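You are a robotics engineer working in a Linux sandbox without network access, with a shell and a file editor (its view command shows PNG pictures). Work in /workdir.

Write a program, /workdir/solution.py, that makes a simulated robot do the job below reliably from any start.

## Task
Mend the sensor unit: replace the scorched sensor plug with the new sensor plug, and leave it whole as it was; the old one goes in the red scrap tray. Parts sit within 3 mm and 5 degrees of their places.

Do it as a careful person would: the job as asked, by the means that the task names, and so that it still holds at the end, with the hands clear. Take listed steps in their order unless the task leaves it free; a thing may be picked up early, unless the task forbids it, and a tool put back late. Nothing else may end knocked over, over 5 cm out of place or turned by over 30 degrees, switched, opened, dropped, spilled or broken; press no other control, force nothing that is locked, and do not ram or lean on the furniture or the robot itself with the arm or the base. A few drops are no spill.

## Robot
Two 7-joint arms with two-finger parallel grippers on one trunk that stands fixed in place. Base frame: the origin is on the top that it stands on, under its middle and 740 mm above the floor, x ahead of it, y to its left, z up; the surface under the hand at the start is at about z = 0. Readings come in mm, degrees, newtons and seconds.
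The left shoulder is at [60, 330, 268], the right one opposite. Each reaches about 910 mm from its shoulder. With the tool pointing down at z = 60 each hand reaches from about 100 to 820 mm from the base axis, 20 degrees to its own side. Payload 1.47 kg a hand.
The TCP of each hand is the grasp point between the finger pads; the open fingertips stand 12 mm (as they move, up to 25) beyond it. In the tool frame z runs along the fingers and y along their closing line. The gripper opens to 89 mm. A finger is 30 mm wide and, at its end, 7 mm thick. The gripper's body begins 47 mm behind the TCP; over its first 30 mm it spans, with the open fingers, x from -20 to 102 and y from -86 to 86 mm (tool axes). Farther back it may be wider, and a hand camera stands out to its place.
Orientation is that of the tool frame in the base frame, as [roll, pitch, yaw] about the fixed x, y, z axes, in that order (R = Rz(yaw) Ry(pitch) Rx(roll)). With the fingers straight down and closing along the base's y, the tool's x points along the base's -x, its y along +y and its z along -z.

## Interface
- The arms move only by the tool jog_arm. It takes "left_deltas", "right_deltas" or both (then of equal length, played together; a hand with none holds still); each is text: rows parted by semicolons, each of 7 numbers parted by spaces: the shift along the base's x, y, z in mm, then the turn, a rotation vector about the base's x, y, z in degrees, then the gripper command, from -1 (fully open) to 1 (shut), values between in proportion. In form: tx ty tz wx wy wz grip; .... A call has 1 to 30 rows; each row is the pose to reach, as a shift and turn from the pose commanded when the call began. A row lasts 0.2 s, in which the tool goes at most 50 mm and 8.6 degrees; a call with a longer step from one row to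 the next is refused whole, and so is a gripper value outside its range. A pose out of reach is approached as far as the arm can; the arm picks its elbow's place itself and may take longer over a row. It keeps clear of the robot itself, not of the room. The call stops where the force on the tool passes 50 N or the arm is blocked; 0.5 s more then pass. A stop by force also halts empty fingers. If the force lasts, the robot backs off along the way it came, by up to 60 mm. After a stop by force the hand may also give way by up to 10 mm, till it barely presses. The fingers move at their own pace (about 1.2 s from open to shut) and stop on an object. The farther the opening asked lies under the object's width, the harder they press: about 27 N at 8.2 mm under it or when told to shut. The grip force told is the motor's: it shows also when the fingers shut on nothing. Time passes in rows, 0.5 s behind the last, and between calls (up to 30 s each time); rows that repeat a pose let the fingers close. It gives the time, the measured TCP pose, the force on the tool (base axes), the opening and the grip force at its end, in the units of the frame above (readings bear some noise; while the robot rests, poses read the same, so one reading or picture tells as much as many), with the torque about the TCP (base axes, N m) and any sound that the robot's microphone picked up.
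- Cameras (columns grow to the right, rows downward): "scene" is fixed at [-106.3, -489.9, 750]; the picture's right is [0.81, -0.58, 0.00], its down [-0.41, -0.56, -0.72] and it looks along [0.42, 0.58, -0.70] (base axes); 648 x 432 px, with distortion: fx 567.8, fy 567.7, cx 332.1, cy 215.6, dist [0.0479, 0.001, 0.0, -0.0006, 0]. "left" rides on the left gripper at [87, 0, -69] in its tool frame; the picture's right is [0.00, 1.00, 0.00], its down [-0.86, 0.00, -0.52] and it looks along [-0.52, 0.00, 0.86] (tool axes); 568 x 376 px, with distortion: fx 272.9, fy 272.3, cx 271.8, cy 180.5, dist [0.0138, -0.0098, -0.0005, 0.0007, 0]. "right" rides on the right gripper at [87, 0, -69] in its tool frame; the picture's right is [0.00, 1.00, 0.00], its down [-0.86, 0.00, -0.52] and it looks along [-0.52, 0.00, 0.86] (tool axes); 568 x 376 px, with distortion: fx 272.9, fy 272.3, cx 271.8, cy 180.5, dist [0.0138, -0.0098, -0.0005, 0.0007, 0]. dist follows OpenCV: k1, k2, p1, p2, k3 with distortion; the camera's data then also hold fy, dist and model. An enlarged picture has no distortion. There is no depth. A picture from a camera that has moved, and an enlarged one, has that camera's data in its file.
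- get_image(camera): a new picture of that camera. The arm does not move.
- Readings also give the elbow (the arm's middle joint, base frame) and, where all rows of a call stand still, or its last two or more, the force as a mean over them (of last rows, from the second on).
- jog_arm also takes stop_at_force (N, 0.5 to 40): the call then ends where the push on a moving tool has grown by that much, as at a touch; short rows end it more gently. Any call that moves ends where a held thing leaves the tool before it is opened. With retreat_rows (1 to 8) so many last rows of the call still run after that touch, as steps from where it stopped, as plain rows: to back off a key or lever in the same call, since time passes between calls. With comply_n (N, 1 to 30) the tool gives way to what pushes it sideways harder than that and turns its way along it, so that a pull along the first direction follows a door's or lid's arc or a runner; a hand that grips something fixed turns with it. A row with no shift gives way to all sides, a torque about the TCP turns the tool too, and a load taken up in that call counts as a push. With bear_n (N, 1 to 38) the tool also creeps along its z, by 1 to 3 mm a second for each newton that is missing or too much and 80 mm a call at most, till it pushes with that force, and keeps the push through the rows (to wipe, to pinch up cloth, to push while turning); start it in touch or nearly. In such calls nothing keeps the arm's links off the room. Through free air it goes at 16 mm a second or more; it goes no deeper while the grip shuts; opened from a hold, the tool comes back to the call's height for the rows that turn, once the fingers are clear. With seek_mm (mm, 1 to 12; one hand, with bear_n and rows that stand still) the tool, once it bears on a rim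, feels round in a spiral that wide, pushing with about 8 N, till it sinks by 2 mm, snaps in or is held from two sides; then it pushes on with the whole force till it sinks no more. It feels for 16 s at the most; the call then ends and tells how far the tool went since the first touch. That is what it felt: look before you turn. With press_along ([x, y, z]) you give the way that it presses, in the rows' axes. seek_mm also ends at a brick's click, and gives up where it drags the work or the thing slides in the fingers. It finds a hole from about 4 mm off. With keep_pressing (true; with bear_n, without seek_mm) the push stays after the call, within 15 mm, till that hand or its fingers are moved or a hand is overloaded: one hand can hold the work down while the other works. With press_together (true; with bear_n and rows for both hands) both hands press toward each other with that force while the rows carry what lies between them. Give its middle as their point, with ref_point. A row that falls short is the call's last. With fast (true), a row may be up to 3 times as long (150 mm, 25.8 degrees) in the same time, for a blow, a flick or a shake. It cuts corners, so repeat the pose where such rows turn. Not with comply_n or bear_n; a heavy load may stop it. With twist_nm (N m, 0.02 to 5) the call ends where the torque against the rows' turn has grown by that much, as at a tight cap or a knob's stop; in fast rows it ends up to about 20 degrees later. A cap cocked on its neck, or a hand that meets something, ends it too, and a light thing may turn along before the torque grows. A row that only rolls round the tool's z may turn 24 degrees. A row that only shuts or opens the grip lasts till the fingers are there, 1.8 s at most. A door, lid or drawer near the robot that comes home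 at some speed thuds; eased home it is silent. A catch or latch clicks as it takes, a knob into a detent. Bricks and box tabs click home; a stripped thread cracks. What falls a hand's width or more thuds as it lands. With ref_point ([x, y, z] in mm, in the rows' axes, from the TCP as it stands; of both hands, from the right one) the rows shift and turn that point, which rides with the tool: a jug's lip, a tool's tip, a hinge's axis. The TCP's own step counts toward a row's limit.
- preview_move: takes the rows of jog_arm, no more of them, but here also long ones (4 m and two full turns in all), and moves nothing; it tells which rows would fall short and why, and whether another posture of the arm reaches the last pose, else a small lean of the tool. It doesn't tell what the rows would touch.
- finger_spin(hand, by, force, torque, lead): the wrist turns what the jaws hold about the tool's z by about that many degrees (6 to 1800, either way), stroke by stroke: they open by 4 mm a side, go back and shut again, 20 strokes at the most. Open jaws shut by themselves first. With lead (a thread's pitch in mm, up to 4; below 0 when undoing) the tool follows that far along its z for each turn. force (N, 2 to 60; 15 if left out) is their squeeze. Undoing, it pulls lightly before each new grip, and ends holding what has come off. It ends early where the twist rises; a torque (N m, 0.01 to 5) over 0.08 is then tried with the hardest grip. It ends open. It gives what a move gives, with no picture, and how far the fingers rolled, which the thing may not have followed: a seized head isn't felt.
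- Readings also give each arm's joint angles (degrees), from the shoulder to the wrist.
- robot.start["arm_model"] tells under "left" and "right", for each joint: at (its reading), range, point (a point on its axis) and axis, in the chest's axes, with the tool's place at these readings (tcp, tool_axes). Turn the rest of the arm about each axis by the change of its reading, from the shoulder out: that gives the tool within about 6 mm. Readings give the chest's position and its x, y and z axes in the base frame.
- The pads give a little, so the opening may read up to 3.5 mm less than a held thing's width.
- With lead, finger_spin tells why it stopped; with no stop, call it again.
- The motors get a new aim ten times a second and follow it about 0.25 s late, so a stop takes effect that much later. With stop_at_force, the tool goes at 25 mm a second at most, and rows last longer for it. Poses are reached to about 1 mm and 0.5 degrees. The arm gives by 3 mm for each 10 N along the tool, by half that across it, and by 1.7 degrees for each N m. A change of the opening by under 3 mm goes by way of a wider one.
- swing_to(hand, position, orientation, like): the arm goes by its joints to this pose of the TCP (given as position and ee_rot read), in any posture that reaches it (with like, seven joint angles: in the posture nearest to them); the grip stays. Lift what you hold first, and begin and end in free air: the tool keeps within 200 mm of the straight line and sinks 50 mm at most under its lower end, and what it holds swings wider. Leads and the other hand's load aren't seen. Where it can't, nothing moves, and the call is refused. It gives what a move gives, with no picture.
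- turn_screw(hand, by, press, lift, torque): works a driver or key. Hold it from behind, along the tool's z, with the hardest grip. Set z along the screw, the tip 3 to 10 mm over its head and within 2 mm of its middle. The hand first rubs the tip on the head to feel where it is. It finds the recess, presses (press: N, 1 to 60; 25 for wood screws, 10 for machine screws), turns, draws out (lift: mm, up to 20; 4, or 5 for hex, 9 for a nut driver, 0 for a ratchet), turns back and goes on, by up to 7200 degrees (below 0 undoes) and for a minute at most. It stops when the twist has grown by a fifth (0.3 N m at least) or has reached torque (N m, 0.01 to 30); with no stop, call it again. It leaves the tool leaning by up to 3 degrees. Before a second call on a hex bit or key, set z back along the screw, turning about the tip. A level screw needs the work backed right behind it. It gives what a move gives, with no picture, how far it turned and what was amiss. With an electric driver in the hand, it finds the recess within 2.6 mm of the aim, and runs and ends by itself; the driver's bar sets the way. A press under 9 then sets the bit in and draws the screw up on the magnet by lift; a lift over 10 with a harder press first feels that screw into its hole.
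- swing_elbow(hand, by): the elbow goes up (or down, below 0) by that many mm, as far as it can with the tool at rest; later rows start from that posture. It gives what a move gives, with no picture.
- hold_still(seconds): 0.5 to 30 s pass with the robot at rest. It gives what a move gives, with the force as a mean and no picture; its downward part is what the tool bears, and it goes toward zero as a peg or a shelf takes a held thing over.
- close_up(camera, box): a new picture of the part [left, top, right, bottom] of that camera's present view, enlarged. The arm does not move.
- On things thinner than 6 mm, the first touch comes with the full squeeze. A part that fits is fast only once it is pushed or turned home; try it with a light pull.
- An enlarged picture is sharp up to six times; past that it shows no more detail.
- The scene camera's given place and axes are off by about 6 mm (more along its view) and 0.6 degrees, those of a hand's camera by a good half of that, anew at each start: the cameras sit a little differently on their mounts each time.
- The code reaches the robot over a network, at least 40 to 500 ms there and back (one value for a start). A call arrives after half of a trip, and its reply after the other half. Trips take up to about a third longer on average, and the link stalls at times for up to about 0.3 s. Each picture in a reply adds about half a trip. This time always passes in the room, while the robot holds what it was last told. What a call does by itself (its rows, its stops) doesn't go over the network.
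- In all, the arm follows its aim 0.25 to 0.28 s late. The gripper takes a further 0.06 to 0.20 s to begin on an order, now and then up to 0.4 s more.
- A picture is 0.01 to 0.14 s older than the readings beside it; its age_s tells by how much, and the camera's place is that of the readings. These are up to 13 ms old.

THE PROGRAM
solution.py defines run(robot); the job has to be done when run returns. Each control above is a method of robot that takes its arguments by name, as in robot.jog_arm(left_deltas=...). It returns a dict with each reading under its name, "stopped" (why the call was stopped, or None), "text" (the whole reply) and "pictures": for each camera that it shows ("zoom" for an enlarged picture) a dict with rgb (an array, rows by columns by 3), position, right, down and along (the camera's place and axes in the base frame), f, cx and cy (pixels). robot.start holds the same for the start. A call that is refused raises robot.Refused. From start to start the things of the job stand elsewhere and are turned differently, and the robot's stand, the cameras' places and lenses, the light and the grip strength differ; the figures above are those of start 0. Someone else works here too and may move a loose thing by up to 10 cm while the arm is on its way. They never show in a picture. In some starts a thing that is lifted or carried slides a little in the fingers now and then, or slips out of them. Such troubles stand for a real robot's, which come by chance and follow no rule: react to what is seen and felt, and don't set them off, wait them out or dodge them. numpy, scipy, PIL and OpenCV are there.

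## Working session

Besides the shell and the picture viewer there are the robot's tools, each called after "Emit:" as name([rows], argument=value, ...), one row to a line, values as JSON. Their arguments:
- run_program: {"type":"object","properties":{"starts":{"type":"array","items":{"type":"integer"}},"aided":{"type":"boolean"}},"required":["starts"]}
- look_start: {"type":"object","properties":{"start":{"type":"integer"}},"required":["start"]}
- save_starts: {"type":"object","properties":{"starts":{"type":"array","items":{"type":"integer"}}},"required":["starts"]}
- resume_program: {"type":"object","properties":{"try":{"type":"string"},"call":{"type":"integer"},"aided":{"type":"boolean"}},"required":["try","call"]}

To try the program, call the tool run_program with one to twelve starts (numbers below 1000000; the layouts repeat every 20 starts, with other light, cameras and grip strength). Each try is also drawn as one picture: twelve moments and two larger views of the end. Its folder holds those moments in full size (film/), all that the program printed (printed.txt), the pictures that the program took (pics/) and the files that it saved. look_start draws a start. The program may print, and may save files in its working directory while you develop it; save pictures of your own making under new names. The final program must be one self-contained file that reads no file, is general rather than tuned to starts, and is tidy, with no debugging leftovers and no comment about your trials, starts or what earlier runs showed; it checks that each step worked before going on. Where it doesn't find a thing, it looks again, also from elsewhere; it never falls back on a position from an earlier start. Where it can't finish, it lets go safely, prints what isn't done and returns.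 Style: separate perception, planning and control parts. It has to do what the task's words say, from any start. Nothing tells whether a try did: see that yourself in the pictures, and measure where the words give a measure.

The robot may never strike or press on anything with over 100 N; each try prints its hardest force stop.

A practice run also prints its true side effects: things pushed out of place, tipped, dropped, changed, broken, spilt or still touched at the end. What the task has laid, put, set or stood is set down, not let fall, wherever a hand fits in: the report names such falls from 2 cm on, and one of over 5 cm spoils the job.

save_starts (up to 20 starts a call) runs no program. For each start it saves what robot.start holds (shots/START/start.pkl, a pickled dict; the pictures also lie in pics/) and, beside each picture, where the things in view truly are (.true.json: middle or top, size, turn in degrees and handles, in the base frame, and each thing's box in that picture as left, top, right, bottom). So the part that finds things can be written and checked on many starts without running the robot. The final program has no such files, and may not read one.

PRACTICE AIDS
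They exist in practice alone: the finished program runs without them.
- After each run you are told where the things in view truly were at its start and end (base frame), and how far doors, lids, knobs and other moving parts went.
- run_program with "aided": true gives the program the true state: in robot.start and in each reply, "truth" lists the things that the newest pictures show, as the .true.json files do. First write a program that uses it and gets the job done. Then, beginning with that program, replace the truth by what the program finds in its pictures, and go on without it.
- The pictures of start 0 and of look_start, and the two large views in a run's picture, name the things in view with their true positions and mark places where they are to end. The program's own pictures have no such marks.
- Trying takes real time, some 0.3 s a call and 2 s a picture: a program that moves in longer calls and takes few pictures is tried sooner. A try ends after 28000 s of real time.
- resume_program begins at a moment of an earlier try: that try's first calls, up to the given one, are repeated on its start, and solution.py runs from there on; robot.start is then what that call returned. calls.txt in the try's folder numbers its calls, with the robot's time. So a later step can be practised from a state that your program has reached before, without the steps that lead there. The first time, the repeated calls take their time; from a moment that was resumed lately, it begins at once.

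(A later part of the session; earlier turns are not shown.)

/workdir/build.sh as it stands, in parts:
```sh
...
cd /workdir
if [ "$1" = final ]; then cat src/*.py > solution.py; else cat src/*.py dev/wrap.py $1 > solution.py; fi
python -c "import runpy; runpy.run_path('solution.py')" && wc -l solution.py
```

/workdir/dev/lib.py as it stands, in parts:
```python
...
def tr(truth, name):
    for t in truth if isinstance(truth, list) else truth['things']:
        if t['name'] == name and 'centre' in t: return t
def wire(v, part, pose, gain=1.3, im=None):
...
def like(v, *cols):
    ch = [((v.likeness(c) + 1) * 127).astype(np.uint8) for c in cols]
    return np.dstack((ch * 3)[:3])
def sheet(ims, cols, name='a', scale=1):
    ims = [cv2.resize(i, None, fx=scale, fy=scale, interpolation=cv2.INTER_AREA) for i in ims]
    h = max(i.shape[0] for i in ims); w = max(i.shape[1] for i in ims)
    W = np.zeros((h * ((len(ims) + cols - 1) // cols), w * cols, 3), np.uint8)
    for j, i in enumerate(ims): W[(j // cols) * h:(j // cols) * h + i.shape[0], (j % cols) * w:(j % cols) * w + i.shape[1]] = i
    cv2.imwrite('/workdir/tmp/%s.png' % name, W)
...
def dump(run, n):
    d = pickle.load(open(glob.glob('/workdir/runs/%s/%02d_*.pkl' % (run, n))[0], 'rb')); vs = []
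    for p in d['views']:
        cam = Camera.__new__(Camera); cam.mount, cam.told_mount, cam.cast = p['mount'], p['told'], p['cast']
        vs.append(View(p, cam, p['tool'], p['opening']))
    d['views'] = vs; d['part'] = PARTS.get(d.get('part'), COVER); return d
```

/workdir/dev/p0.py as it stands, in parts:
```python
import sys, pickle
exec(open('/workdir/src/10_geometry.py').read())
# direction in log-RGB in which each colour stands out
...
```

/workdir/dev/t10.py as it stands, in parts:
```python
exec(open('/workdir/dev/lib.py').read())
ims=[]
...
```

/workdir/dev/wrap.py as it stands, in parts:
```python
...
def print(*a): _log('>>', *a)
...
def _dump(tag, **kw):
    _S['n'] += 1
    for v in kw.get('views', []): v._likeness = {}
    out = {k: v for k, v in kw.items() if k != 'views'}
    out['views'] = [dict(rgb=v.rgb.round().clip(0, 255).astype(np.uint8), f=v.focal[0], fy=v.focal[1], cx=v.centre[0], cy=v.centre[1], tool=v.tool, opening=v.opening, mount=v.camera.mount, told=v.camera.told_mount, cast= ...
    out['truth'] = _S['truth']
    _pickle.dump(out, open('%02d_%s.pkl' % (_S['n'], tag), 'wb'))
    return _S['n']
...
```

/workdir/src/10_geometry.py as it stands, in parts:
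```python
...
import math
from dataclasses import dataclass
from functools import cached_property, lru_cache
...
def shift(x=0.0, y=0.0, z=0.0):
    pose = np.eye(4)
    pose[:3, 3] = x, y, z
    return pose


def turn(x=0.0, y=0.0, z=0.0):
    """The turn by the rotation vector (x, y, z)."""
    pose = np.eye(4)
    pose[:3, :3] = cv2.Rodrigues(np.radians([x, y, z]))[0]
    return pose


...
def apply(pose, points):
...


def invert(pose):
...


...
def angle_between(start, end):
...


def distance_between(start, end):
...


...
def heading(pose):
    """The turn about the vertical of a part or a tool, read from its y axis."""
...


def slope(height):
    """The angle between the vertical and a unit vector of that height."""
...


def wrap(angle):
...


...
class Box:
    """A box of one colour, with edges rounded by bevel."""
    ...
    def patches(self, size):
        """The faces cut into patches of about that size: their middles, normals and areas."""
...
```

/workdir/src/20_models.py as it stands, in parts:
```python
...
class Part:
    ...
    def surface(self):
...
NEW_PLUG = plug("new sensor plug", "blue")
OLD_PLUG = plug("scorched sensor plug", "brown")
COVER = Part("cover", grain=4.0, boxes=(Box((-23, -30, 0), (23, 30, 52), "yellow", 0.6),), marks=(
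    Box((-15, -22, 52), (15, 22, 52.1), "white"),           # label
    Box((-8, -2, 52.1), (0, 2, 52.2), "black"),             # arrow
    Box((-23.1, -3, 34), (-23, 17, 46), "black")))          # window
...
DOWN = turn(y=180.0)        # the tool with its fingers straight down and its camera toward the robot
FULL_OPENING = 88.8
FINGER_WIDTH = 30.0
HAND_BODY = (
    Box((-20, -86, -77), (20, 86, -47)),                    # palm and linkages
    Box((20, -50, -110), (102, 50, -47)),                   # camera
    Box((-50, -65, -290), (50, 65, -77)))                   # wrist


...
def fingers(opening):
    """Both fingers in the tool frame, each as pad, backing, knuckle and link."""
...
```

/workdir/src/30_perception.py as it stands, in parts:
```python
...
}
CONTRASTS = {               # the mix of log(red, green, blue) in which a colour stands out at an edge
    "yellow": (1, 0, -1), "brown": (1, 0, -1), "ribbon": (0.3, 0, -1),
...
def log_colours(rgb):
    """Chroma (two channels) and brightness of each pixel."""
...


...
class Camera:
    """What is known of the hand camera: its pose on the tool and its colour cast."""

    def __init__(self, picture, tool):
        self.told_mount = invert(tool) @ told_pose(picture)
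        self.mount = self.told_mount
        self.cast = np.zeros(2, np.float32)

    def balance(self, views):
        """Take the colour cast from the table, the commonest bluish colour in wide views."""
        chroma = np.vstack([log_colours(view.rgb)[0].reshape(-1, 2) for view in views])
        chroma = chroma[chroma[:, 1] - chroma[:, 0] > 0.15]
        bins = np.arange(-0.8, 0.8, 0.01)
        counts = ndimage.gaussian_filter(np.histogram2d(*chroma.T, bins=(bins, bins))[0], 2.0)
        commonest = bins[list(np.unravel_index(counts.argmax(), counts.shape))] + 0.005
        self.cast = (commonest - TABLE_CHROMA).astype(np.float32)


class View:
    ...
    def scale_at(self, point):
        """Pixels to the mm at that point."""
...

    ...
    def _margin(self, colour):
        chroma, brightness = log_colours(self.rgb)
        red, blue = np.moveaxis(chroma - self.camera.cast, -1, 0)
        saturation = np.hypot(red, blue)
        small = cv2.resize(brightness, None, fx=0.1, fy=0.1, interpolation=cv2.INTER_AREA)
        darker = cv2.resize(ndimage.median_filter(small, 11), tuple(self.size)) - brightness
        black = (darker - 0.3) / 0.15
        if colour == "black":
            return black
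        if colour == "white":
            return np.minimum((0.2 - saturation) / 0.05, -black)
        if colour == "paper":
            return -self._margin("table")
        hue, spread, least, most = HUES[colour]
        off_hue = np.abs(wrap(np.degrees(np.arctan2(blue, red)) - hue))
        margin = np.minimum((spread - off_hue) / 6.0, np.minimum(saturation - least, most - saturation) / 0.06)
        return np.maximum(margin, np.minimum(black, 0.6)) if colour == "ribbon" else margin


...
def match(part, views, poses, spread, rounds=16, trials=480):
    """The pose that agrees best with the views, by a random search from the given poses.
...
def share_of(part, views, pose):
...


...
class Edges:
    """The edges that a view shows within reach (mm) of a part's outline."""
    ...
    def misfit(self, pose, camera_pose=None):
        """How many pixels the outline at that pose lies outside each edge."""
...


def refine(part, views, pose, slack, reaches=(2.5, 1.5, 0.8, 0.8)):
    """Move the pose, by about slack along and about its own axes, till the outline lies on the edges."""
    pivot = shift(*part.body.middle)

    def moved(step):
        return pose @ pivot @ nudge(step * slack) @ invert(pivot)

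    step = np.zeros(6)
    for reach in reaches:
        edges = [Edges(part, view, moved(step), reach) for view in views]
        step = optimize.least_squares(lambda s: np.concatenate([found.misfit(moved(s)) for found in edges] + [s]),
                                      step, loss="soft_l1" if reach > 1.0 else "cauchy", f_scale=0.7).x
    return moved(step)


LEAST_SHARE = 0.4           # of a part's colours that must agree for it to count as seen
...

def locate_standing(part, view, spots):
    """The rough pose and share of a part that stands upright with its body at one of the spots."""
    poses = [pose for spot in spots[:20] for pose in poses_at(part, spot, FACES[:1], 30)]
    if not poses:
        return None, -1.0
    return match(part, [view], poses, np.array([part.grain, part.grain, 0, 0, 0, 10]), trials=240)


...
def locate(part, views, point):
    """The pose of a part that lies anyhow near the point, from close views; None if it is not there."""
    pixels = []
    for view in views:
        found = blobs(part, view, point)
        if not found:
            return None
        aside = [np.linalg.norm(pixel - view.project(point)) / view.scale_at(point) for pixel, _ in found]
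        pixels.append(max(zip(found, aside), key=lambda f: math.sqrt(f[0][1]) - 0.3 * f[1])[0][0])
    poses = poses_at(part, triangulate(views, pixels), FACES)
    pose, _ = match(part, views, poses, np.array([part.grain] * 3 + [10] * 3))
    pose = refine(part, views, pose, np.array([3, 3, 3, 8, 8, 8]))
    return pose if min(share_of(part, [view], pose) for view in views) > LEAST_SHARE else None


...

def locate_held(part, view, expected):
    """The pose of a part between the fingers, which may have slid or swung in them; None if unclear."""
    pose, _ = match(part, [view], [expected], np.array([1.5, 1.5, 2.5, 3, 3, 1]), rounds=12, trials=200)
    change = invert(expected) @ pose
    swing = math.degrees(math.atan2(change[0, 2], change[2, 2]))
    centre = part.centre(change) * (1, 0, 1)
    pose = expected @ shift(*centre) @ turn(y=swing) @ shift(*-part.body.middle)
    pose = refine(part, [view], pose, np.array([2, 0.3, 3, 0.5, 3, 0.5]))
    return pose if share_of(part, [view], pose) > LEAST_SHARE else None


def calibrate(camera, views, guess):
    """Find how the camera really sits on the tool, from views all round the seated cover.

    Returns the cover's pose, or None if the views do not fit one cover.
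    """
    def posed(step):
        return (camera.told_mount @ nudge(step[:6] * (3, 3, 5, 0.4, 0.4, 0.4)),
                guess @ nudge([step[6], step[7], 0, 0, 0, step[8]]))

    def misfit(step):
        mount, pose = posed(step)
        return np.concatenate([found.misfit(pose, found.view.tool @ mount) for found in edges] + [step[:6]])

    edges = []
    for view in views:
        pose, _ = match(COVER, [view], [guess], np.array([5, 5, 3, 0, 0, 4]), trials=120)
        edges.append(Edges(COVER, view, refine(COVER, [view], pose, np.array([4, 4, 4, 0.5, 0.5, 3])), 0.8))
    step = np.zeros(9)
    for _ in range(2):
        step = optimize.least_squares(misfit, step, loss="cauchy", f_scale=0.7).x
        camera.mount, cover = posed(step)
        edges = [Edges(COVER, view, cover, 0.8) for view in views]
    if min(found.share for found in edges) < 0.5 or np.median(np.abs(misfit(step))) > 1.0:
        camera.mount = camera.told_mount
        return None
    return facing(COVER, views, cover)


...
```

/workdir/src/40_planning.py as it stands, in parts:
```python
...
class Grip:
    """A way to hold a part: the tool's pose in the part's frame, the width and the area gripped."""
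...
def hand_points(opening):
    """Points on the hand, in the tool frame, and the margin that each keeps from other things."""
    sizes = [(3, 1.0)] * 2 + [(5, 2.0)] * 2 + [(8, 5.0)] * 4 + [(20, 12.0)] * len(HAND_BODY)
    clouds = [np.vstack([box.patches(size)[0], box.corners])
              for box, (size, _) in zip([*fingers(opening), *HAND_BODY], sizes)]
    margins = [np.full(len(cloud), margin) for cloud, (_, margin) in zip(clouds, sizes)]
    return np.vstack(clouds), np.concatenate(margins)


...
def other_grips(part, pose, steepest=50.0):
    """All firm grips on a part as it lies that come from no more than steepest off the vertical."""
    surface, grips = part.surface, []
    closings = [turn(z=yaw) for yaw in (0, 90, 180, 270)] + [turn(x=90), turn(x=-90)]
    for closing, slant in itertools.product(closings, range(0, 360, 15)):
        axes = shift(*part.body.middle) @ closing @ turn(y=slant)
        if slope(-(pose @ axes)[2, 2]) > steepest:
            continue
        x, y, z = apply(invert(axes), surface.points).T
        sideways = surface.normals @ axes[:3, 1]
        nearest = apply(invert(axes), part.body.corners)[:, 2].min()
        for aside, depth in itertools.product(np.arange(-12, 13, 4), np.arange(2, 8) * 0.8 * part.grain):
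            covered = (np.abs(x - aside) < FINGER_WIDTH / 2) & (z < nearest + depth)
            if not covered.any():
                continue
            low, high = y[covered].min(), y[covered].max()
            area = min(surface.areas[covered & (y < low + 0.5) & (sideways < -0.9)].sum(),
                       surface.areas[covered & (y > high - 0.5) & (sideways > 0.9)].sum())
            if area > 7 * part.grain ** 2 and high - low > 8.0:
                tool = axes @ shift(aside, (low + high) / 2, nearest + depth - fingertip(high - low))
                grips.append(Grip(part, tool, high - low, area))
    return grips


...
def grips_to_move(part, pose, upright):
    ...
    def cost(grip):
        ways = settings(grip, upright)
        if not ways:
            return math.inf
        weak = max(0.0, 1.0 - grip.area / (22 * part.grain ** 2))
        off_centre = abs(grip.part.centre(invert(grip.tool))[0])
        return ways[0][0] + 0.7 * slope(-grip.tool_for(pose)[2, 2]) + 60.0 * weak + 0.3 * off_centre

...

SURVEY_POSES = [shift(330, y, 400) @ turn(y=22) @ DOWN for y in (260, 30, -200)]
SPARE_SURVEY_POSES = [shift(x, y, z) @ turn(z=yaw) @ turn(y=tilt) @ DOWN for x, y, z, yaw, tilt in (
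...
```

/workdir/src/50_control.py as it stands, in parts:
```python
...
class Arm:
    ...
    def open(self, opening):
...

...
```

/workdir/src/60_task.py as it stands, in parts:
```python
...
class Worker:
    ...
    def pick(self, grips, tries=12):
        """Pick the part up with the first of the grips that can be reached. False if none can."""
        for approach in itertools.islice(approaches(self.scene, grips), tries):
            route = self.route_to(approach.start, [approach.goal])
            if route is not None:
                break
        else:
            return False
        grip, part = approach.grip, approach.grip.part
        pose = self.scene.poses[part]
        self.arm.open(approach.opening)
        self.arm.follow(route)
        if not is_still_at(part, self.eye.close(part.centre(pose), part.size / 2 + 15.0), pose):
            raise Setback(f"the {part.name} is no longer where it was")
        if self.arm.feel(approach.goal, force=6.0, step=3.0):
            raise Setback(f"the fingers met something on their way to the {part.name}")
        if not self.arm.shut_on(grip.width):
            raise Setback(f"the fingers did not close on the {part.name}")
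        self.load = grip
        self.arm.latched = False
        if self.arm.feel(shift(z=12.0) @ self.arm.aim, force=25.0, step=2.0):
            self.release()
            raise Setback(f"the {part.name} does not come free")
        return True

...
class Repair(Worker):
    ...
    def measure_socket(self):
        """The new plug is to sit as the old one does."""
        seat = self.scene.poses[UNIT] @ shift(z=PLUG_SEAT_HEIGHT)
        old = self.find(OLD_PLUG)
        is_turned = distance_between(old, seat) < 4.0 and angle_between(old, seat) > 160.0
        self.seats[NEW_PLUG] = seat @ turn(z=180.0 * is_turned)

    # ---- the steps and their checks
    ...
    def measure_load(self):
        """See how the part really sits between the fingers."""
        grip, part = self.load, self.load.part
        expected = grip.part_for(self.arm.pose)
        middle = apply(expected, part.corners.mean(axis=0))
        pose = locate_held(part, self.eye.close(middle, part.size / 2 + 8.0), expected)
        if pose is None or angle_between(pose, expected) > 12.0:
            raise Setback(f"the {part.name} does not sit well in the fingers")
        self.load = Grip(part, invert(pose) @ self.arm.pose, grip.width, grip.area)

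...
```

View /workdir/tmp/a.png

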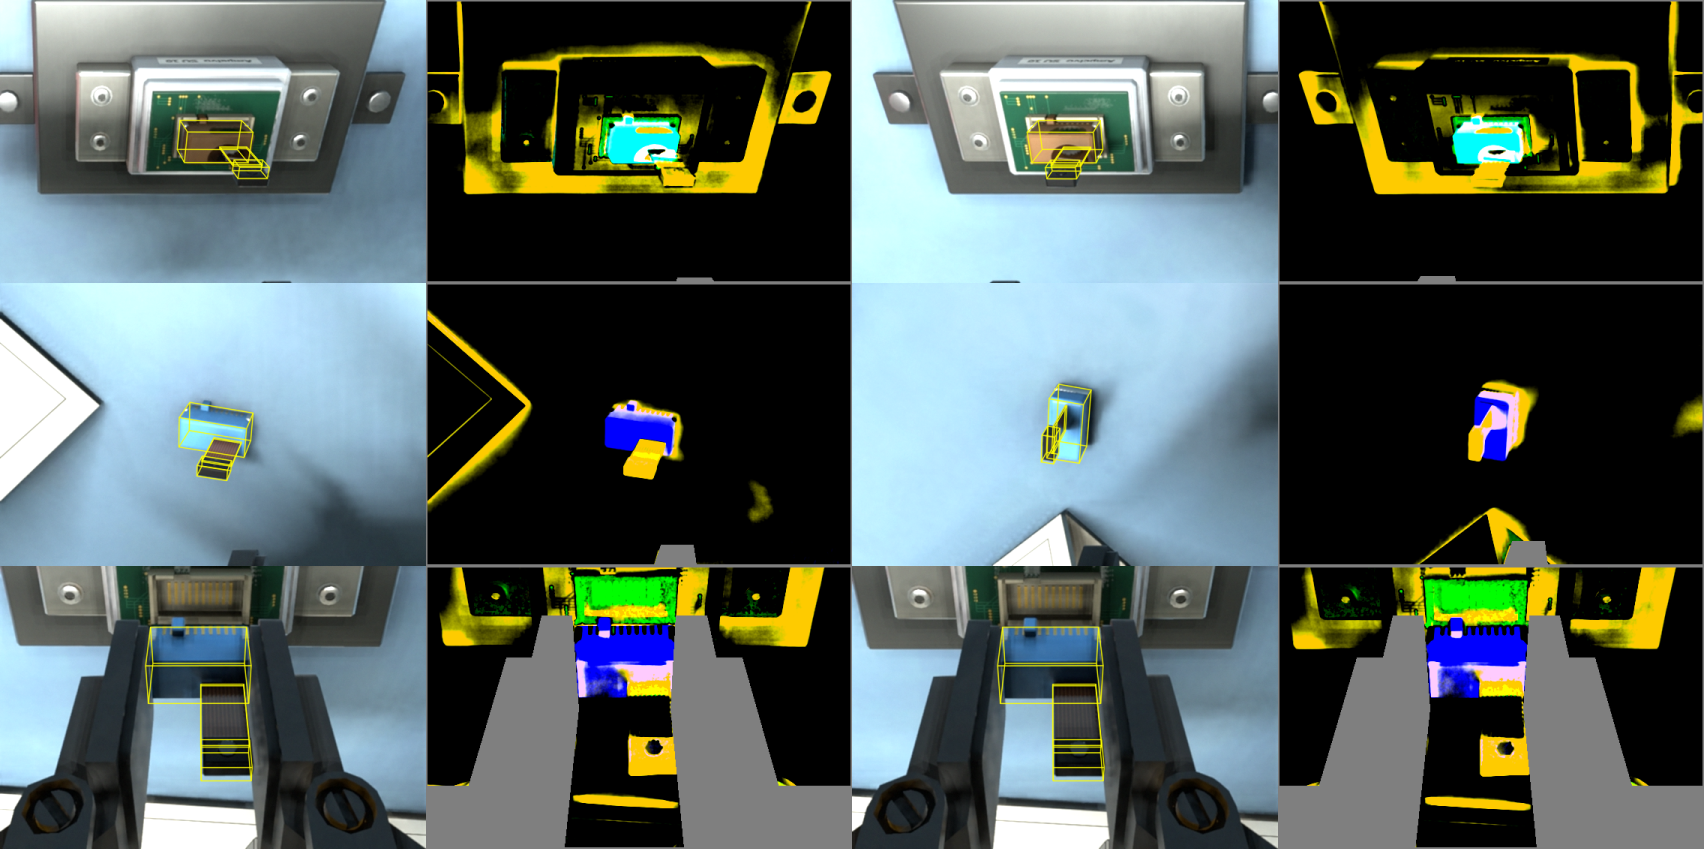

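```bash
cd /workdir && python - <<'EOF'
import re
def sub(path, old, new, count=1):
    s = open(path).read()
    assert s.count(old) >= 1, (path, old)
    open(path, 'w').write(s.replace(old, new, count))

sub('src/20_models.py', '''HAND_BODY = (
    Box((-20, -86, -77), (20, 86, -47)),                    # palm and linkages
    Box((20, -50, -110), (102, 50, -47)),                   # camera
    Box((-50, -65, -290), (50, 65, -77)))                   # wrist
''', '')
open('src/20_models.py', 'a').write('''

def hand_body(opening):
    """The hand behind the fingers, in the tool frame."""
    span = 52.0 + 0.4 * opening
    return [Box((-15, -span, -85), (15, span, -42)),        # linkages
            Box((-20, -50, -77), (20, 50, -47)),            # palm
            Box((20, -20, -115), (104, 20, -47)),           # camera
            Box((-55, -55, -290), (48, 55, -77))]           # motor and wrist
''')
sub('src/40_planning.py', '''    sizes = [(3, 1.0)] * 2 + [(5, 2.0)] * 2 + [(8, 5.0)] * 4 + [(20, 12.0)] * len(HAND_BODY)
    clouds = [np.vstack([box.patches(size)[0], box.corners])
              for box, (size, _) in zip([*fingers(opening), *HAND_BODY], sizes)]''', '''    sizes = [(3, 1.0)] * 2 + [(5, 2.0)] * 2 + [(8, 5.0)] * 4 + [(15, 8.0)] * 3 + [(20, 12.0)]
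    clouds = [np.vstack([box.patches(size)[0], box.corners])
              for box, (size, _) in zip(fingers(opening) + hand_body(opening), sizes)]''')
sub('src/40_planning.py', '''np.arange(2, 8) * 0.8 * part.grain):
            covered = (np.abs(x - aside) < FINGER_WIDTH / 2) & (z < nearest + depth)
            if not covered.any():
                continue
            low, high = y[covered].min(), y[covered].max()
            area = min(surface.areas[covered & (y < low + 0.5) & (sideways < -0.9)].sum(),
                       surface.areas[covered & (y > high - 0.5) & (sideways > 0.9)].sum())''', '''np.arange(3, 8) * 0.8 * part.grain):
            covered = (np.abs(x - aside) < FINGER_WIDTH / 2) & (z < nearest + depth)
            if not covered.any():
                continue
            low, high = y[covered].min(), y[covered].max()
            covered &= z < nearest + depth - ROUNDED_TIP
            area = min(surface.areas[covered & (y < low + 0.5) & (sideways < -0.9)].sum(),
                       surface.areas[covered & (y > high - 0.5) & (sideways > 0.9)].sum())''')
sub('src/20_models.py', 'FINGER_WIDTH = 30.0\n', 'FINGER_WIDTH = 30.0\nROUNDED_TIP = 2.0           # the end of a finger that gives no hold\n')
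sub('src/40_planning.py', 'grip.area / (22 * part.grain ** 2)', 'grip.area / (32 * part.grain ** 2)')
sub('src/40_planning.py', 'SURVEY_POSES = [shift(330, y, 400) @ turn(y=22) @ DOWN for y in (260, 30, -200)]', 'SURVEY_POSES = [shift(320, y, 400) @ turn(y=22) @ DOWN for y in (270, 70, -130)]')

# perception
sub('src/30_perception.py', '''    """What is known of the hand camera: its pose on the tool and its colour cast."""''', '''    """What is known of the hand camera: its pose on the tool, and how the table looks to it."""''')
sub('src/30_perception.py', '''        self.cast = np.zeros(2, np.float32)
''', '''        self.cast = np.zeros(2, np.float32)
        self.table_brightness = 0.0
''')
sub('src/30_perception.py', '''        """Take the colour cast from the table, the commonest bluish colour in wide views."""
        chroma = np.vstack([log_colours(view.rgb)[0].reshape(-1, 2) for view in views])
        chroma = chroma[chroma[:, 1] - chroma[:, 0] > 0.15]
''', '''        """Take colour cast and brightness from the table, the commonest bluish colour in wide views."""
        chroma, brightness = log_colours(np.vstack([view.rgb for view in views]))
        bluish = chroma[..., 1] - chroma[..., 0] > 0.15
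        chroma, self.table_brightness = chroma[bluish], float(np.median(brightness[bluish]))
''')
sub('src/30_perception.py', '''        black = (darker - 0.3) / 0.15
''', '''        black = np.maximum(darker - 0.3, self.camera.table_brightness - brightness - 0.8) / 0.15
''')
sub('src/30_perception.py', '''    pose, _ = match(part, views, poses, np.array([part.grain] * 3 + [10] * 3))
    pose = refine(part, views, pose, np.array([3, 3, 3, 8, 8, 8]))
    return''', '''    free, _ = match(part, views, poses, np.array([part.grain] * 3 + [10] * 3))
    free = refine(part, views, free, np.array([3, 3, 3, 8, 8, 8]))
    level, _ = match(part, views, [levelled(part, free)], np.array([part.grain] * 3 + [0, 0, 5]), trials=160)
    level = refine(part, views, level, np.array([3, 3, 3, *8 * np.abs(level[2, :3])]))
    pose = level if share_of(part, views, level) > share_of(part, views, free) - 0.04 else free
    return''')
sub('src/30_perception.py', '''def locate_standing(''', '''def levelled(part, pose):
    """The pose tipped about the body's middle till the part's lowest face is level."""
    axis = np.abs(pose[2, :3]).argmax()
    up = pose[:3, axis] * np.sign(pose[2, axis])
    hinge = np.cross(up, (0, 0, 1))
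    centre = shift(*part.centre(pose))
    return centre @ turn(*hinge * slope(up[2]) / max(np.linalg.norm(hinge), 1e-9)) @ invert(centre) @ pose


def locate_standing(''')
sub('src/60_task.py', '''        is_turned = distance_between(old, seat) < 4.0 and angle_between(old, seat) > 160.0
        self.seats[NEW_PLUG] = seat @ turn(z=180.0 * is_turned)
''', '''        if distance_between(old, seat) < 4.0:
            seat = min((seat, seat @ turn(z=180.0)), key=lambda pose: angle_between(old, pose))
            self.scene.poses[OLD_PLUG] = seat
        self.seats[NEW_PLUG] = seat
''')
sub('dev/wrap.py', "cast=v.camera.cast)", "cast=v.camera.cast, level=v.camera.table_brightness)")
sub('dev/lib.py', "p['mount'], p['told'], p['cast']", "p['mount'], p['told'], p['cast']; cam.table_brightness = p.get('level', 4.75)")
EOF
cat > dev/t11.py <<'EOF'
exec(open('/workdir/dev/lib.py').read())
d=dump('011_start0',1); c=d['views'][0].camera; c.balance(d['views']); print(c.table_brightness, c.cast); L=c.table_brightness
for n in (4,5,7,12,14,16,18,20,23):
    d=dump('011_start0',n); part=d['part']
    for v in d['views']: v.camera.table_brightness=L
    t0=time.time(); p=locate(part,d['views'],d['point'])
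    t=tr(d['truth'],{COVER:'unit cover'}.get(part,part.name))
    print(n,part.name,np.round(apply(p,(0,0,26) if part is COVER else (-1,0,19))-t['centre'],1),round(wrap(heading(p)-t['yaw']-90),1),round(slope(p[2,2]),1),[round(share_of(part,[v],p),2) for v in d['views']],round(time.time()-t0,1))
for n in (22,25,28,31):
    d=dump('011_start0',n); part=d['part']; v=d['views'][0]; v.camera.table_brightness=L
    p=locate_held(part,v,d['expected']); t=tr(d['truth'],part.name)
    print(n,share_of(part,[v],d['expected']), p is not None and (np.round(apply(p,(-1,0,19))-t['centre'],1), slope(p[2,2]), share_of(part,[v],p)), np.round(apply(d['expected'],(-1,0,19))-t['centre'],1), t['tilt'])
EOF
python dev/t11.py
```

```text
4.920945644378662 [-0. -0.]
4 cover [-0.1 -0.1  0. ] 0.1 0.0 [0.95, 0.92] 3.3
5 scorched sensor plug [-0.2  0.   0.2] -0.1 0.0 [0.72, 0.68] 2.1
7 scorched sensor plug [ 0.1 -0.2  0.2] 0.6 0.0 [0.56, 0.76] 2.4
12 scorched sensor plug [-0.1 -0.3 -0.6] 0.4 0.0 [0.65, 0.53] 2.0
14 new sensor plug [-0.1 -0.   0.8] -0.5 0.0 [0.6, 0.57] 2.2
16 new sensor plug [0.1 0.  0.8] 0.2 0.0 [0.64, 0.66] 2.1
18 new sensor plug [-0.6 -0.   0.4] 0.2 0.0 [0.63, 0.66] 1.9
20 new sensor plug [-0.6  0.7  0.3] -0.7 0.0 [0.62, 0.67] 2.1
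23 new sensor plug [-0.1 -0.5  0.4] 0.1 0.0 [0.57, 0.57] 2.2
22 0.4515080104277467 (array([ 1.5,  0.2, -1.3]), 1.007754503300207, 0.5459647471527569) [ 0.8 -0.1  0.3] 0
25 0.43162247201296366 (array([ 1.2, -0.1, -0.3]), 1.1057704767243104, 0.5420425307331449) [ 0.3 -0.3  1.4] 0
28 0.5321468310613386 (array([ 1.1,  0.1, -0.5]), 1.9090689280014093, 0.5256663174303313) [-0.  -0.2  0.2] 1
31 0.5339482363263929 (array([ 3.1,  0.2, -3.2]), 10.677692909076965, 0.6349802223833241) [ 0.9 -0.1  0.5] 1
```

```bash
cd /workdir && cat dev/e7.py | head -120; ls runs/010_start10; head -c 2500 runs/010_start10/printed.txt
```

```text
def print(*a):
    with open('log.txt', 'a') as f: f.write(' '.join(map(str, a)) + '\n')
class Watch(dict):
    seen = {}
    def __setitem__(s, k, rep):
        dict.__setitem__(s, k, rep)
        for t in rep['truth'] if isinstance(rep['truth'], list) else rep['truth']['things']:
            if 'centre' not in t or 'board' in t['name']: continue
            c = np.array(t['centre']); old = s.seen.get(t['name'])
            far = np.linalg.norm(c - rep['left_position']) > 45
            if old is not None and far and old[1] and np.linalg.norm(c - old[0]) > 3: print('MOVED', t['name'], old[0], c, t['yaw'], t['tilt'], 't', rep['t'], 'hand', rep['left_position'])
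            s.seen[t['name']] = (c, far)
def run(robot):
    st = Watch(); st['last'] = robot.start
    L = Arm(robot, 'left', st); R = Arm(robot, 'right', st)
    T = lambda n: truth(st['last'], n)
    def held(tag, n):
        t = T(n)
        if t is None: print(tag, 'no truth'); return
        rel = L.R.T @ (np.array(t['centre']) - L.p)
        print('%-10s t %.1f %s rel %s yaw %.0f tilt %s w %s F %s %s' % (tag, st['last']['t'], n[:8], np.round(rel), (t['yaw'] + 90 - yaw_of(L.R) + 180) % 360 - 180, t['tilt'], st['last']['left_grip_width'], L.F, [l[:150] for l in st['last']['text'].split('\n') if not l.startswith(('left','right','chest','t:'))] or ''))
    cov = np.array(T('unit cover')['centre']); x, y = cov[:2]
    R.move([*R.p[:2], 370]); R.move([250, -600, 380]); L.move([*L.p[:2], 370])
    L.move([320, 170, 400], Ry(23) @ DOWN, grip=G(4), hold=4); L.shot('surveyA')
    L.move([320, -120, 400], Ry(23) @ DOWN, hold=4); L.shot('surveyB'); pickle.dump(st['last']['truth'], open('truth.pkl', 'wb')); L.grip = -1
    L.move([x, y, 130], DOWN)
    L.move([x, y, 85]); show(st, 'unit cover', 'new sensor plug', 'red scrap tray'); L.set_grip(1); C = 'unit cover'; held('grip', C)
    L.rel([0, 0, 12], n=6); held('lift', C); L.rel([0, 0, 48], n=4); held('up', C)
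    plug = np.array(T('new sensor plug')['centre'])
    spots = [np.array([x + dx, y + dy]) for dx, dy in [(0, 150), (30, 250), (40, 330)]]
    spot = next(s for s in spots if np.linalg.norm(s - plug[:2]) > 130)
    L.move([*spot, 145]); held('carried', C); L.move([*spot, 63]); held('low', C); L.rel([0, 0, -20], n=10, stop_at_force=4); held('down', C)
    L.set_grip(-1); L.rel([0, 0, 60], n=3); show(st, C); pass
    L.move([x, y, 133], grip=G(40)); O = 'scorched sensor plug'; pass
    L.move([x, y, 72]); L.set_grip(1); held('grip', O); L.rel([0, 0, 10], n=5); held('lift', O); L.rel([0, 0, 20], n=2); held('up', O); pass
    tray = np.array(T('red scrap tray')['centre']); print('tray', tray)
    L.move([tray[0], tray[1], 102]); held('carried', O); print('tray', T('red scrap tray')['centre'])
    tray = np.array(T('red scrap tray')['centre']); L.move([tray[0], tray[1], 102])
    L.move([tray[0], tray[1], 45]); held('low', O); L.rel([0, 0, -20], n=10, stop_at_force=3); held('down', O)
    L.set_grip(G(40)); L.rel([0, 0, 90], n=3); show(st, O); L.shot('tray')
    N = 'new sensor plug'
    for _ in range(3):
        pl = T(N); plug = np.array(pl['centre']); print('plug', plug, pl['yaw'], pl['tilt'])
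        ys = [(pl['yaw'] + 90 + k + 40) % 360 - 40 for k in (0, 180)]
        away = np.array([1., 0]) if plug[0] < 190 else np.array([-1., 0])
        k = int(np.argmax([-np.array([math.cos(math.radians(a)), math.sin(math.radians(a))]) @ away for a in ys]))
        L.move([plug[0], plug[1], 125], hold=3); L.shot('newfar', plug, 60); turn_to(L, None, ys[k]); L.move([plug[0], plug[1], 70])
        if np.linalg.norm(np.array(T(N)['centre']) - plug) < 2: break
        L.rel([0, 0, 55], n=2)
    L.shot('new', plug, 75)
    L.move([plug[0], plug[1], 32]); L.set_grip(1); held('grip', N); pass
    L.rel([0, 0, 15], n=3); held('lift', N); L.rel([0, 0, 45], n=3); held('up', N)
    turn_to(L, None, 180 * k); held('turned', N); L.move([x, y, 92]); held('carried', N); L.shot('above', L.p - [0, 0, 20], 75)
    d = np.array(T(N)['centre']) - L.p
    L.move([x - 1 - d[0], y - d[1], 47 + 19 - d[2]]); held('hover', N); show(st, N)
    L.rel([0, 0, -10], n=10, stop_at_force=6); held('push', N); show(st, N)
    L.rel([0, 0, 0], n=3, bear_n=15, seek_mm=3); held('seek', N); show(st, N)
    L.set_grip(G(40)); L.rel([0, 0, 60], n=3); show(st, N); pass
    turn_to(L, None, 0); L.set_grip(-1)
    for _ in range(3):
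        c = T(C); cp = np.array(c['centre']); print('cover', cp, c['yaw'], c['tilt'])
        L.move([cp[0], cp[1], 133]); turn_to(L, None, (c['yaw'] + 90 + 60) % 360 - 60); L.move([cp[0], cp[1], 90])
        if np.linalg.norm(np.array(T(C)['centre']) - cp) < 2: break
    L.move([cp[0], cp[1], 53]); L.set_grip(1); held('grip', C); L.rel([0, 0, 15], n=3); held('lift', C); L.rel([0, 0, 75], n=3); held('up', C)
    turn_to(L, [x, y, 143], 0); held('carried', C); pass
    d = np.array(T(C)['centre']) - L.p
    L.move([x - d[0], y - d[1], 58 + 12 - d[2]], step=15); held('hover', C); show(st, C)
    L.rel([0, 0, -16], n=16, stop_at_force=6); held('push', C); show(st, C)
    L.rel([0, 0, 0], n=3, bear_n=15, seek_mm=3); held('seek', C); show(st, C)
    L.set_grip(-1); L.rel([0, 0, 90], n=3); show(st, C)
above.pkl
above.png
above_z.pkl
above_z.png
calls.txt
film
film.png
log.txt
new.pkl
new.png
new_z.pkl
new_z.png
newfar.pkl
newfar.png
newfar_z.pkl
newfar_z.png
pics
printed.txt
solution.py
surveyA.pkl
surveyA.png
surveyB.pkl
surveyB.png
tray.pkl
tray.png
truth.pkl
```

```bash
cd /workdir && cat > dev/t12.py <<'EOF'
exec(open('/workdir/dev/lib.py').read())
ims=[]
for n in (22,31):
    d=dump('011_start0',n); part=d['part']; v=d['views'][0]; v.camera.table_brightness=4.92
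    p=locate_held(part,v,d['expected'])
    ims+= [np.clip(v.rgb*2.2,0,255).astype(np.uint8)[...,::-1].copy(), wire(v,part,p,2.2), like(v,'blue','ribbon','black')]
sheet(ims,3)
EOF
python dev/t12.py
```

```text
(no output)
```

View /workdir/tmp/a.png

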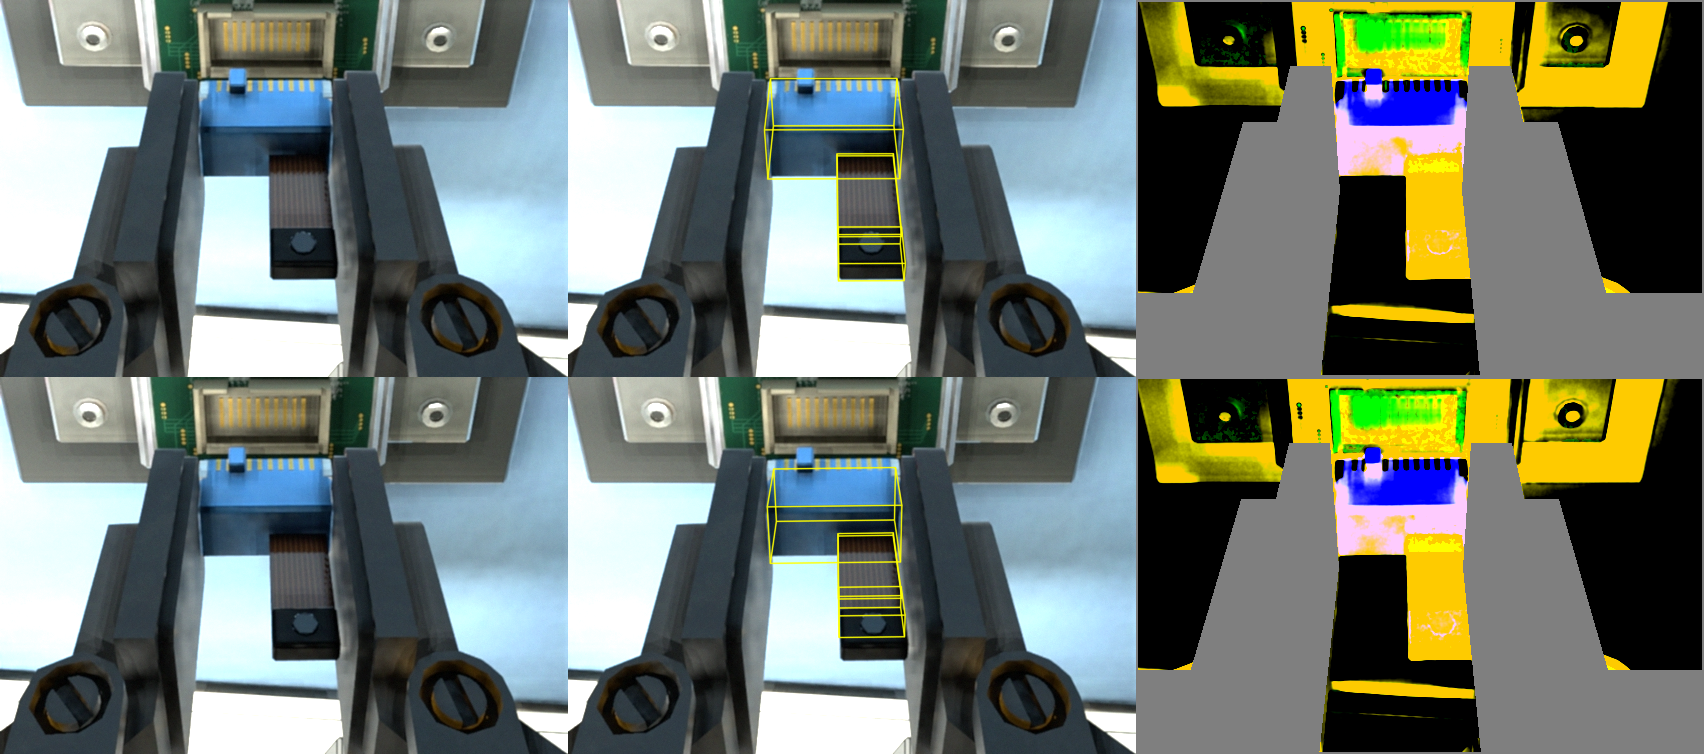

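```bash
cd /workdir && python - <<'EOF'
import glob,re
for f in sorted(glob.glob('runs/010_*/log.txt')):
    last={}; out=[]
    for l in open(f):
        m=re.match(r'(\w+)\s+t ([\d.]+) (.{8}) rel \[(.*?)\] yaw (\S+) tilt (\S+) w (\S+)',l)
        if not m: continue
        tag,t,n,rel,yaw,tilt,w=m.groups(); rel=[float(v) for v in rel.split()]
        if tag!='grip' and n in last and (max(abs(a-b) for a,b in zip(rel,last[n][0]))>1.5 or abs(float(tilt)-last[n][1])>1.5): out.append('%s %s %s->%s tilt %s'%(n[:5],tag,last[n][0],rel,tilt))
        last[n]=(rel,float(tilt))
    print(f[5:16],'; '.join(out)[:400])
EOF
```

```text
010_start10 new s turned [-2.0, -0.0, 13.0]->[-1.0, -1.0, 73.0] tilt 0; new s carried [-1.0, -1.0, 73.0]->[6.0, -201.0, 74.0] tilt 0; new s hover [6.0, -201.0, 74.0]->[15.0, -400.0, 119.0] tilt 0; new s push [15.0, -400.0, 119.0]->[14.0, -401.0, 111.0] tilt 0; new s seek [14.0, -401.0, 111.0]->[12.0, -402.0, 43.0] tilt 0; unit  up [-0.0, 0.0, 27.0]->[-0.0, -0.0, 31.0] tilt 1; unit  seek [-1.0, 0.0, 30.0]->[1.
010_start12 unit  seek [-0.0, -0.0, 27.0]->[2.0, -0.0, 25.0] tilt 0
010_start14 
010_start15 
010_start18 
010_start19 
010_start22 new s turned [-1.0, 0.0, 14.0]->[1.0, 0.0, 14.0] tilt 1
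010_start23 
010_start27 unit  up [1.0, -0.0, 28.0]->[0.0, 0.0, 32.0] tilt 0; unit  carried [-1.0, -0.0, 27.0]->[-1.0, -0.0, 32.0] tilt 0
010_start28 
010_start4/ 
010_start5/ unit  low [-3.0, -0.0, 28.0]->[-2.0, -0.0, 34.0] tilt 2
```

```bash
cd /workdir && cat > dev/ed.py <<'EOF'
def sub(path, old, new, count=1):
    path = '/workdir/' + path
    s = open(path).read()
    assert s.count(old) >= 1, (path, old)
    open(path, 'w').write(s.replace(old, new, count))
def cut(path, first, last, new):
    """replace from the start of `first` up to (not including) `last`"""
    path = '/workdir/' + path
    s = open(path).read(); a = s.index(first); b = s.index(last, a + 1) if last else len(s)
    open(path, 'w').write(s[:a] + new + s[b:])
G, M, P, L, C, T = ['src/' + n + '.py' for n in ('10_geometry', '20_models', '30_perception', '40_planning', '50_control', '60_task')]
EOF
python - <<'EOF'
exec(open('/workdir/dev/ed.py').read())
sub(P, '''        return np.maximum(margin, np.minimum(black, 0.6)) if colour == "ribbon" else margin
''', '''        return np.maximum(margin, np.minimum(black, WHEN_DARK.get(colour, -1.0)))
''')
sub(P, '''CONTRASTS = {''', '''WHEN_DARK = {"ribbon": 0.6, "blue": 0.0}    # a dark pixel is likely the ribbon, which may hide the blue body
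CONTRASTS = {''')
cut(P, 'def locate_held', 'def calibrate', '''def locate_held(part, view, expected):
    """The pose of a part between the fingers, down which it may have slid; None if it is not seen."""
    slack = np.array([0.1, 0.3, 2.0, 0.3, 0.7, 0.3])
    poses = [refine(part, [view], expected @ shift(z=-slide), slack, (1.2, 0.8)) for slide in range(-2, 11, 2)]
    pose = max(poses, key=lambda pose: share_of(part, [view], pose) + edge_support(part, view, pose))
    return pose if share_of(part, [view], pose) > LEAST_SHARE else None


''')
sub(P, '''def refine(''', '''def edge_support(part, view, pose):
    """The share of the part's outline that lies right on an edge in the view."""
    edges = Edges(part, view, pose, 0.8)
    off = edges.misfit(pose) / view.scale_at(part.centre(pose))
    return edges.share * float(np.exp(-(off / 0.4) ** 2).sum()) / max(len(off), 1)


def refine(''')
sub(T, '''        self.load = grip
        self.arm.latched = False
''', '''        off = apply(invert(approach.goal), self.arm.pose[:3, 3]) * (1, 0, 1)
        self.load = replace(grip, tool=grip.tool @ shift(*off))
        self.arm.latched = False
''')
sub(T, "self.load = Grip(part, invert(pose) @ self.arm.pose, grip.width, grip.area)", "self.load = replace(grip, tool=invert(pose) @ self.arm.pose)")
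sub(G, "from dataclasses import dataclass", "from dataclasses import dataclass, replace")
EOF
cat >> dev/t11.py <<'EOF'
    for dz in (-4,3):
        p=locate_held(part,v,d['expected']@shift(z=-dz)); print('   ',np.round(apply(p,(-1,0,19))-t['centre'],1), round(slope(p[2,2]),1), round(edge_support(part,v,p),2))
EOF
python dev/t11.py
```

```text
4.920945644378662 [-0. -0.]
4 cover [-0.1 -0.1  0. ] 0.1 0.0 [0.95, 0.92] 3.0
5 scorched sensor plug [-0.2  0.   0.2] -0.1 0.0 [0.72, 0.68] 2.0
7 scorched sensor plug [ 0.1 -0.2  0.2] 0.6 0.0 [0.56, 0.76] 2.2
12 scorched sensor plug [-0.1 -0.3 -0.6] 0.4 0.0 [0.65, 0.53] 1.9
14 new sensor plug [-0.1 -0.   0.8] -0.5 0.0 [0.76, 0.72] 2.1
16 new sensor plug [ 1.2 12.1 -2.7] -166.4 57.8 [0.68, 0.71] 2.0
18 new sensor plug [ 1.2 12.1 -3.7] -165.2 59.0 [0.67, 0.63] 1.9
20 new sensor plug [ 1.5 11.5 -2.1] -173.8 51.0 [0.66, 0.72] 1.9
23 new sensor plug [-0.1 -0.5  0.4] 0.1 0.0 [0.72, 0.73] 1.9
22 0.5450007808390168 (array([ 1.4,  0.2, -1.2]), 0.8943468025229913, 0.6290671787910294) [ 0.8 -0.1  0.3] 0
    [ 1.4  0.2 -1.2] 0.9 0.73
    [ 0.8  0.2 -0.7] 0.6 0.74
25 0.5368416836518615 (array([ 1.1, -0.1, -0.2]), 0.9422978912912707, 0.6257590555929489) [ 0.3 -0.3  1.4] 0
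    [ 1.1 -0.1 -0.2] 0.9 0.73
    [ 1.1 -0.1 -0.2] 1.0 0.73
28 0.6197913237951523 (array([ 1. ,  0.1, -0.4]), 1.861899411523796, 0.6085233991696753) [-0.  -0.2  0.2] 1
    [ 1.   0.1 -0.4] 1.9 0.72
    [ 1.   0.1 -0.4] 1.8 0.72
31 0.6131816341204246 (array([ 1.9,  0.2, -1.3]), 4.886459743559612, 0.6528052457578303) [ 0.9 -0.1  0.5] 1
    [ 1.9  0.2 -1.3] 4.9 0.65
    [ 1.9  0.2 -1.3] 4.9 0.65
```

```bash
cd /workdir && python - <<'EOF'
import glob, cv2, numpy as np
ims=[]
for f in sorted(glob.glob('runs/010_*/above_z.png'))[:8]:
    im=cv2.imread(f); h,w=im.shape[:2]; ims.append(cv2.resize(np.clip(im[40:240,w//2-100:w//2+100]*1.8,0,255).astype(np.uint8),None,fx=2,fy=2,interpolation=cv2.INTER_CUBIC))
cv2.imwrite('tmp/a.png',np.vstack([np.hstack(ims[:4]),np.hstack(ims[4:])]))
EOF
cat dev/base.py | grep -n "def shot" -A14
```

```text
54:    def shot(s, name, P=None, half=None):
55-        pic = s.r.get_image(camera=s.side)['pictures'][s.side]
56-        pic['tcp'] = s.p; pic['rpy'] = s.st['last'][s.side + '_ee_rot']; pic['w'] = s.st['last'][s.side + '_grip_width']; pic['truth'] = s.st['last'].get('truth')
57-        save(name, pic)
58-        if P is not None:
59-            z = zoom_at(s.r, s.side, pic, P, half)['pictures']['zoom']; z['tcp'] = s.p; z['rpy'] = pic['rpy']; z['w'] = pic['w']; z['truth'] = pic['truth']
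60-            save(name + '_z', z)
61-
62-def G(w): return 1 - w / 44.4
63-def show(st, *names):
64-    for n in names:
65-        t = truth(st['last'], n)
66-        print('    ', n, t and (t['centre'], t['yaw'], t['tilt'], t['foot_top_z']))
67-def save(name, pic):
68-    cv2.imwrite(name + '.png', pic['rgb'][:, :, ::-1])
```

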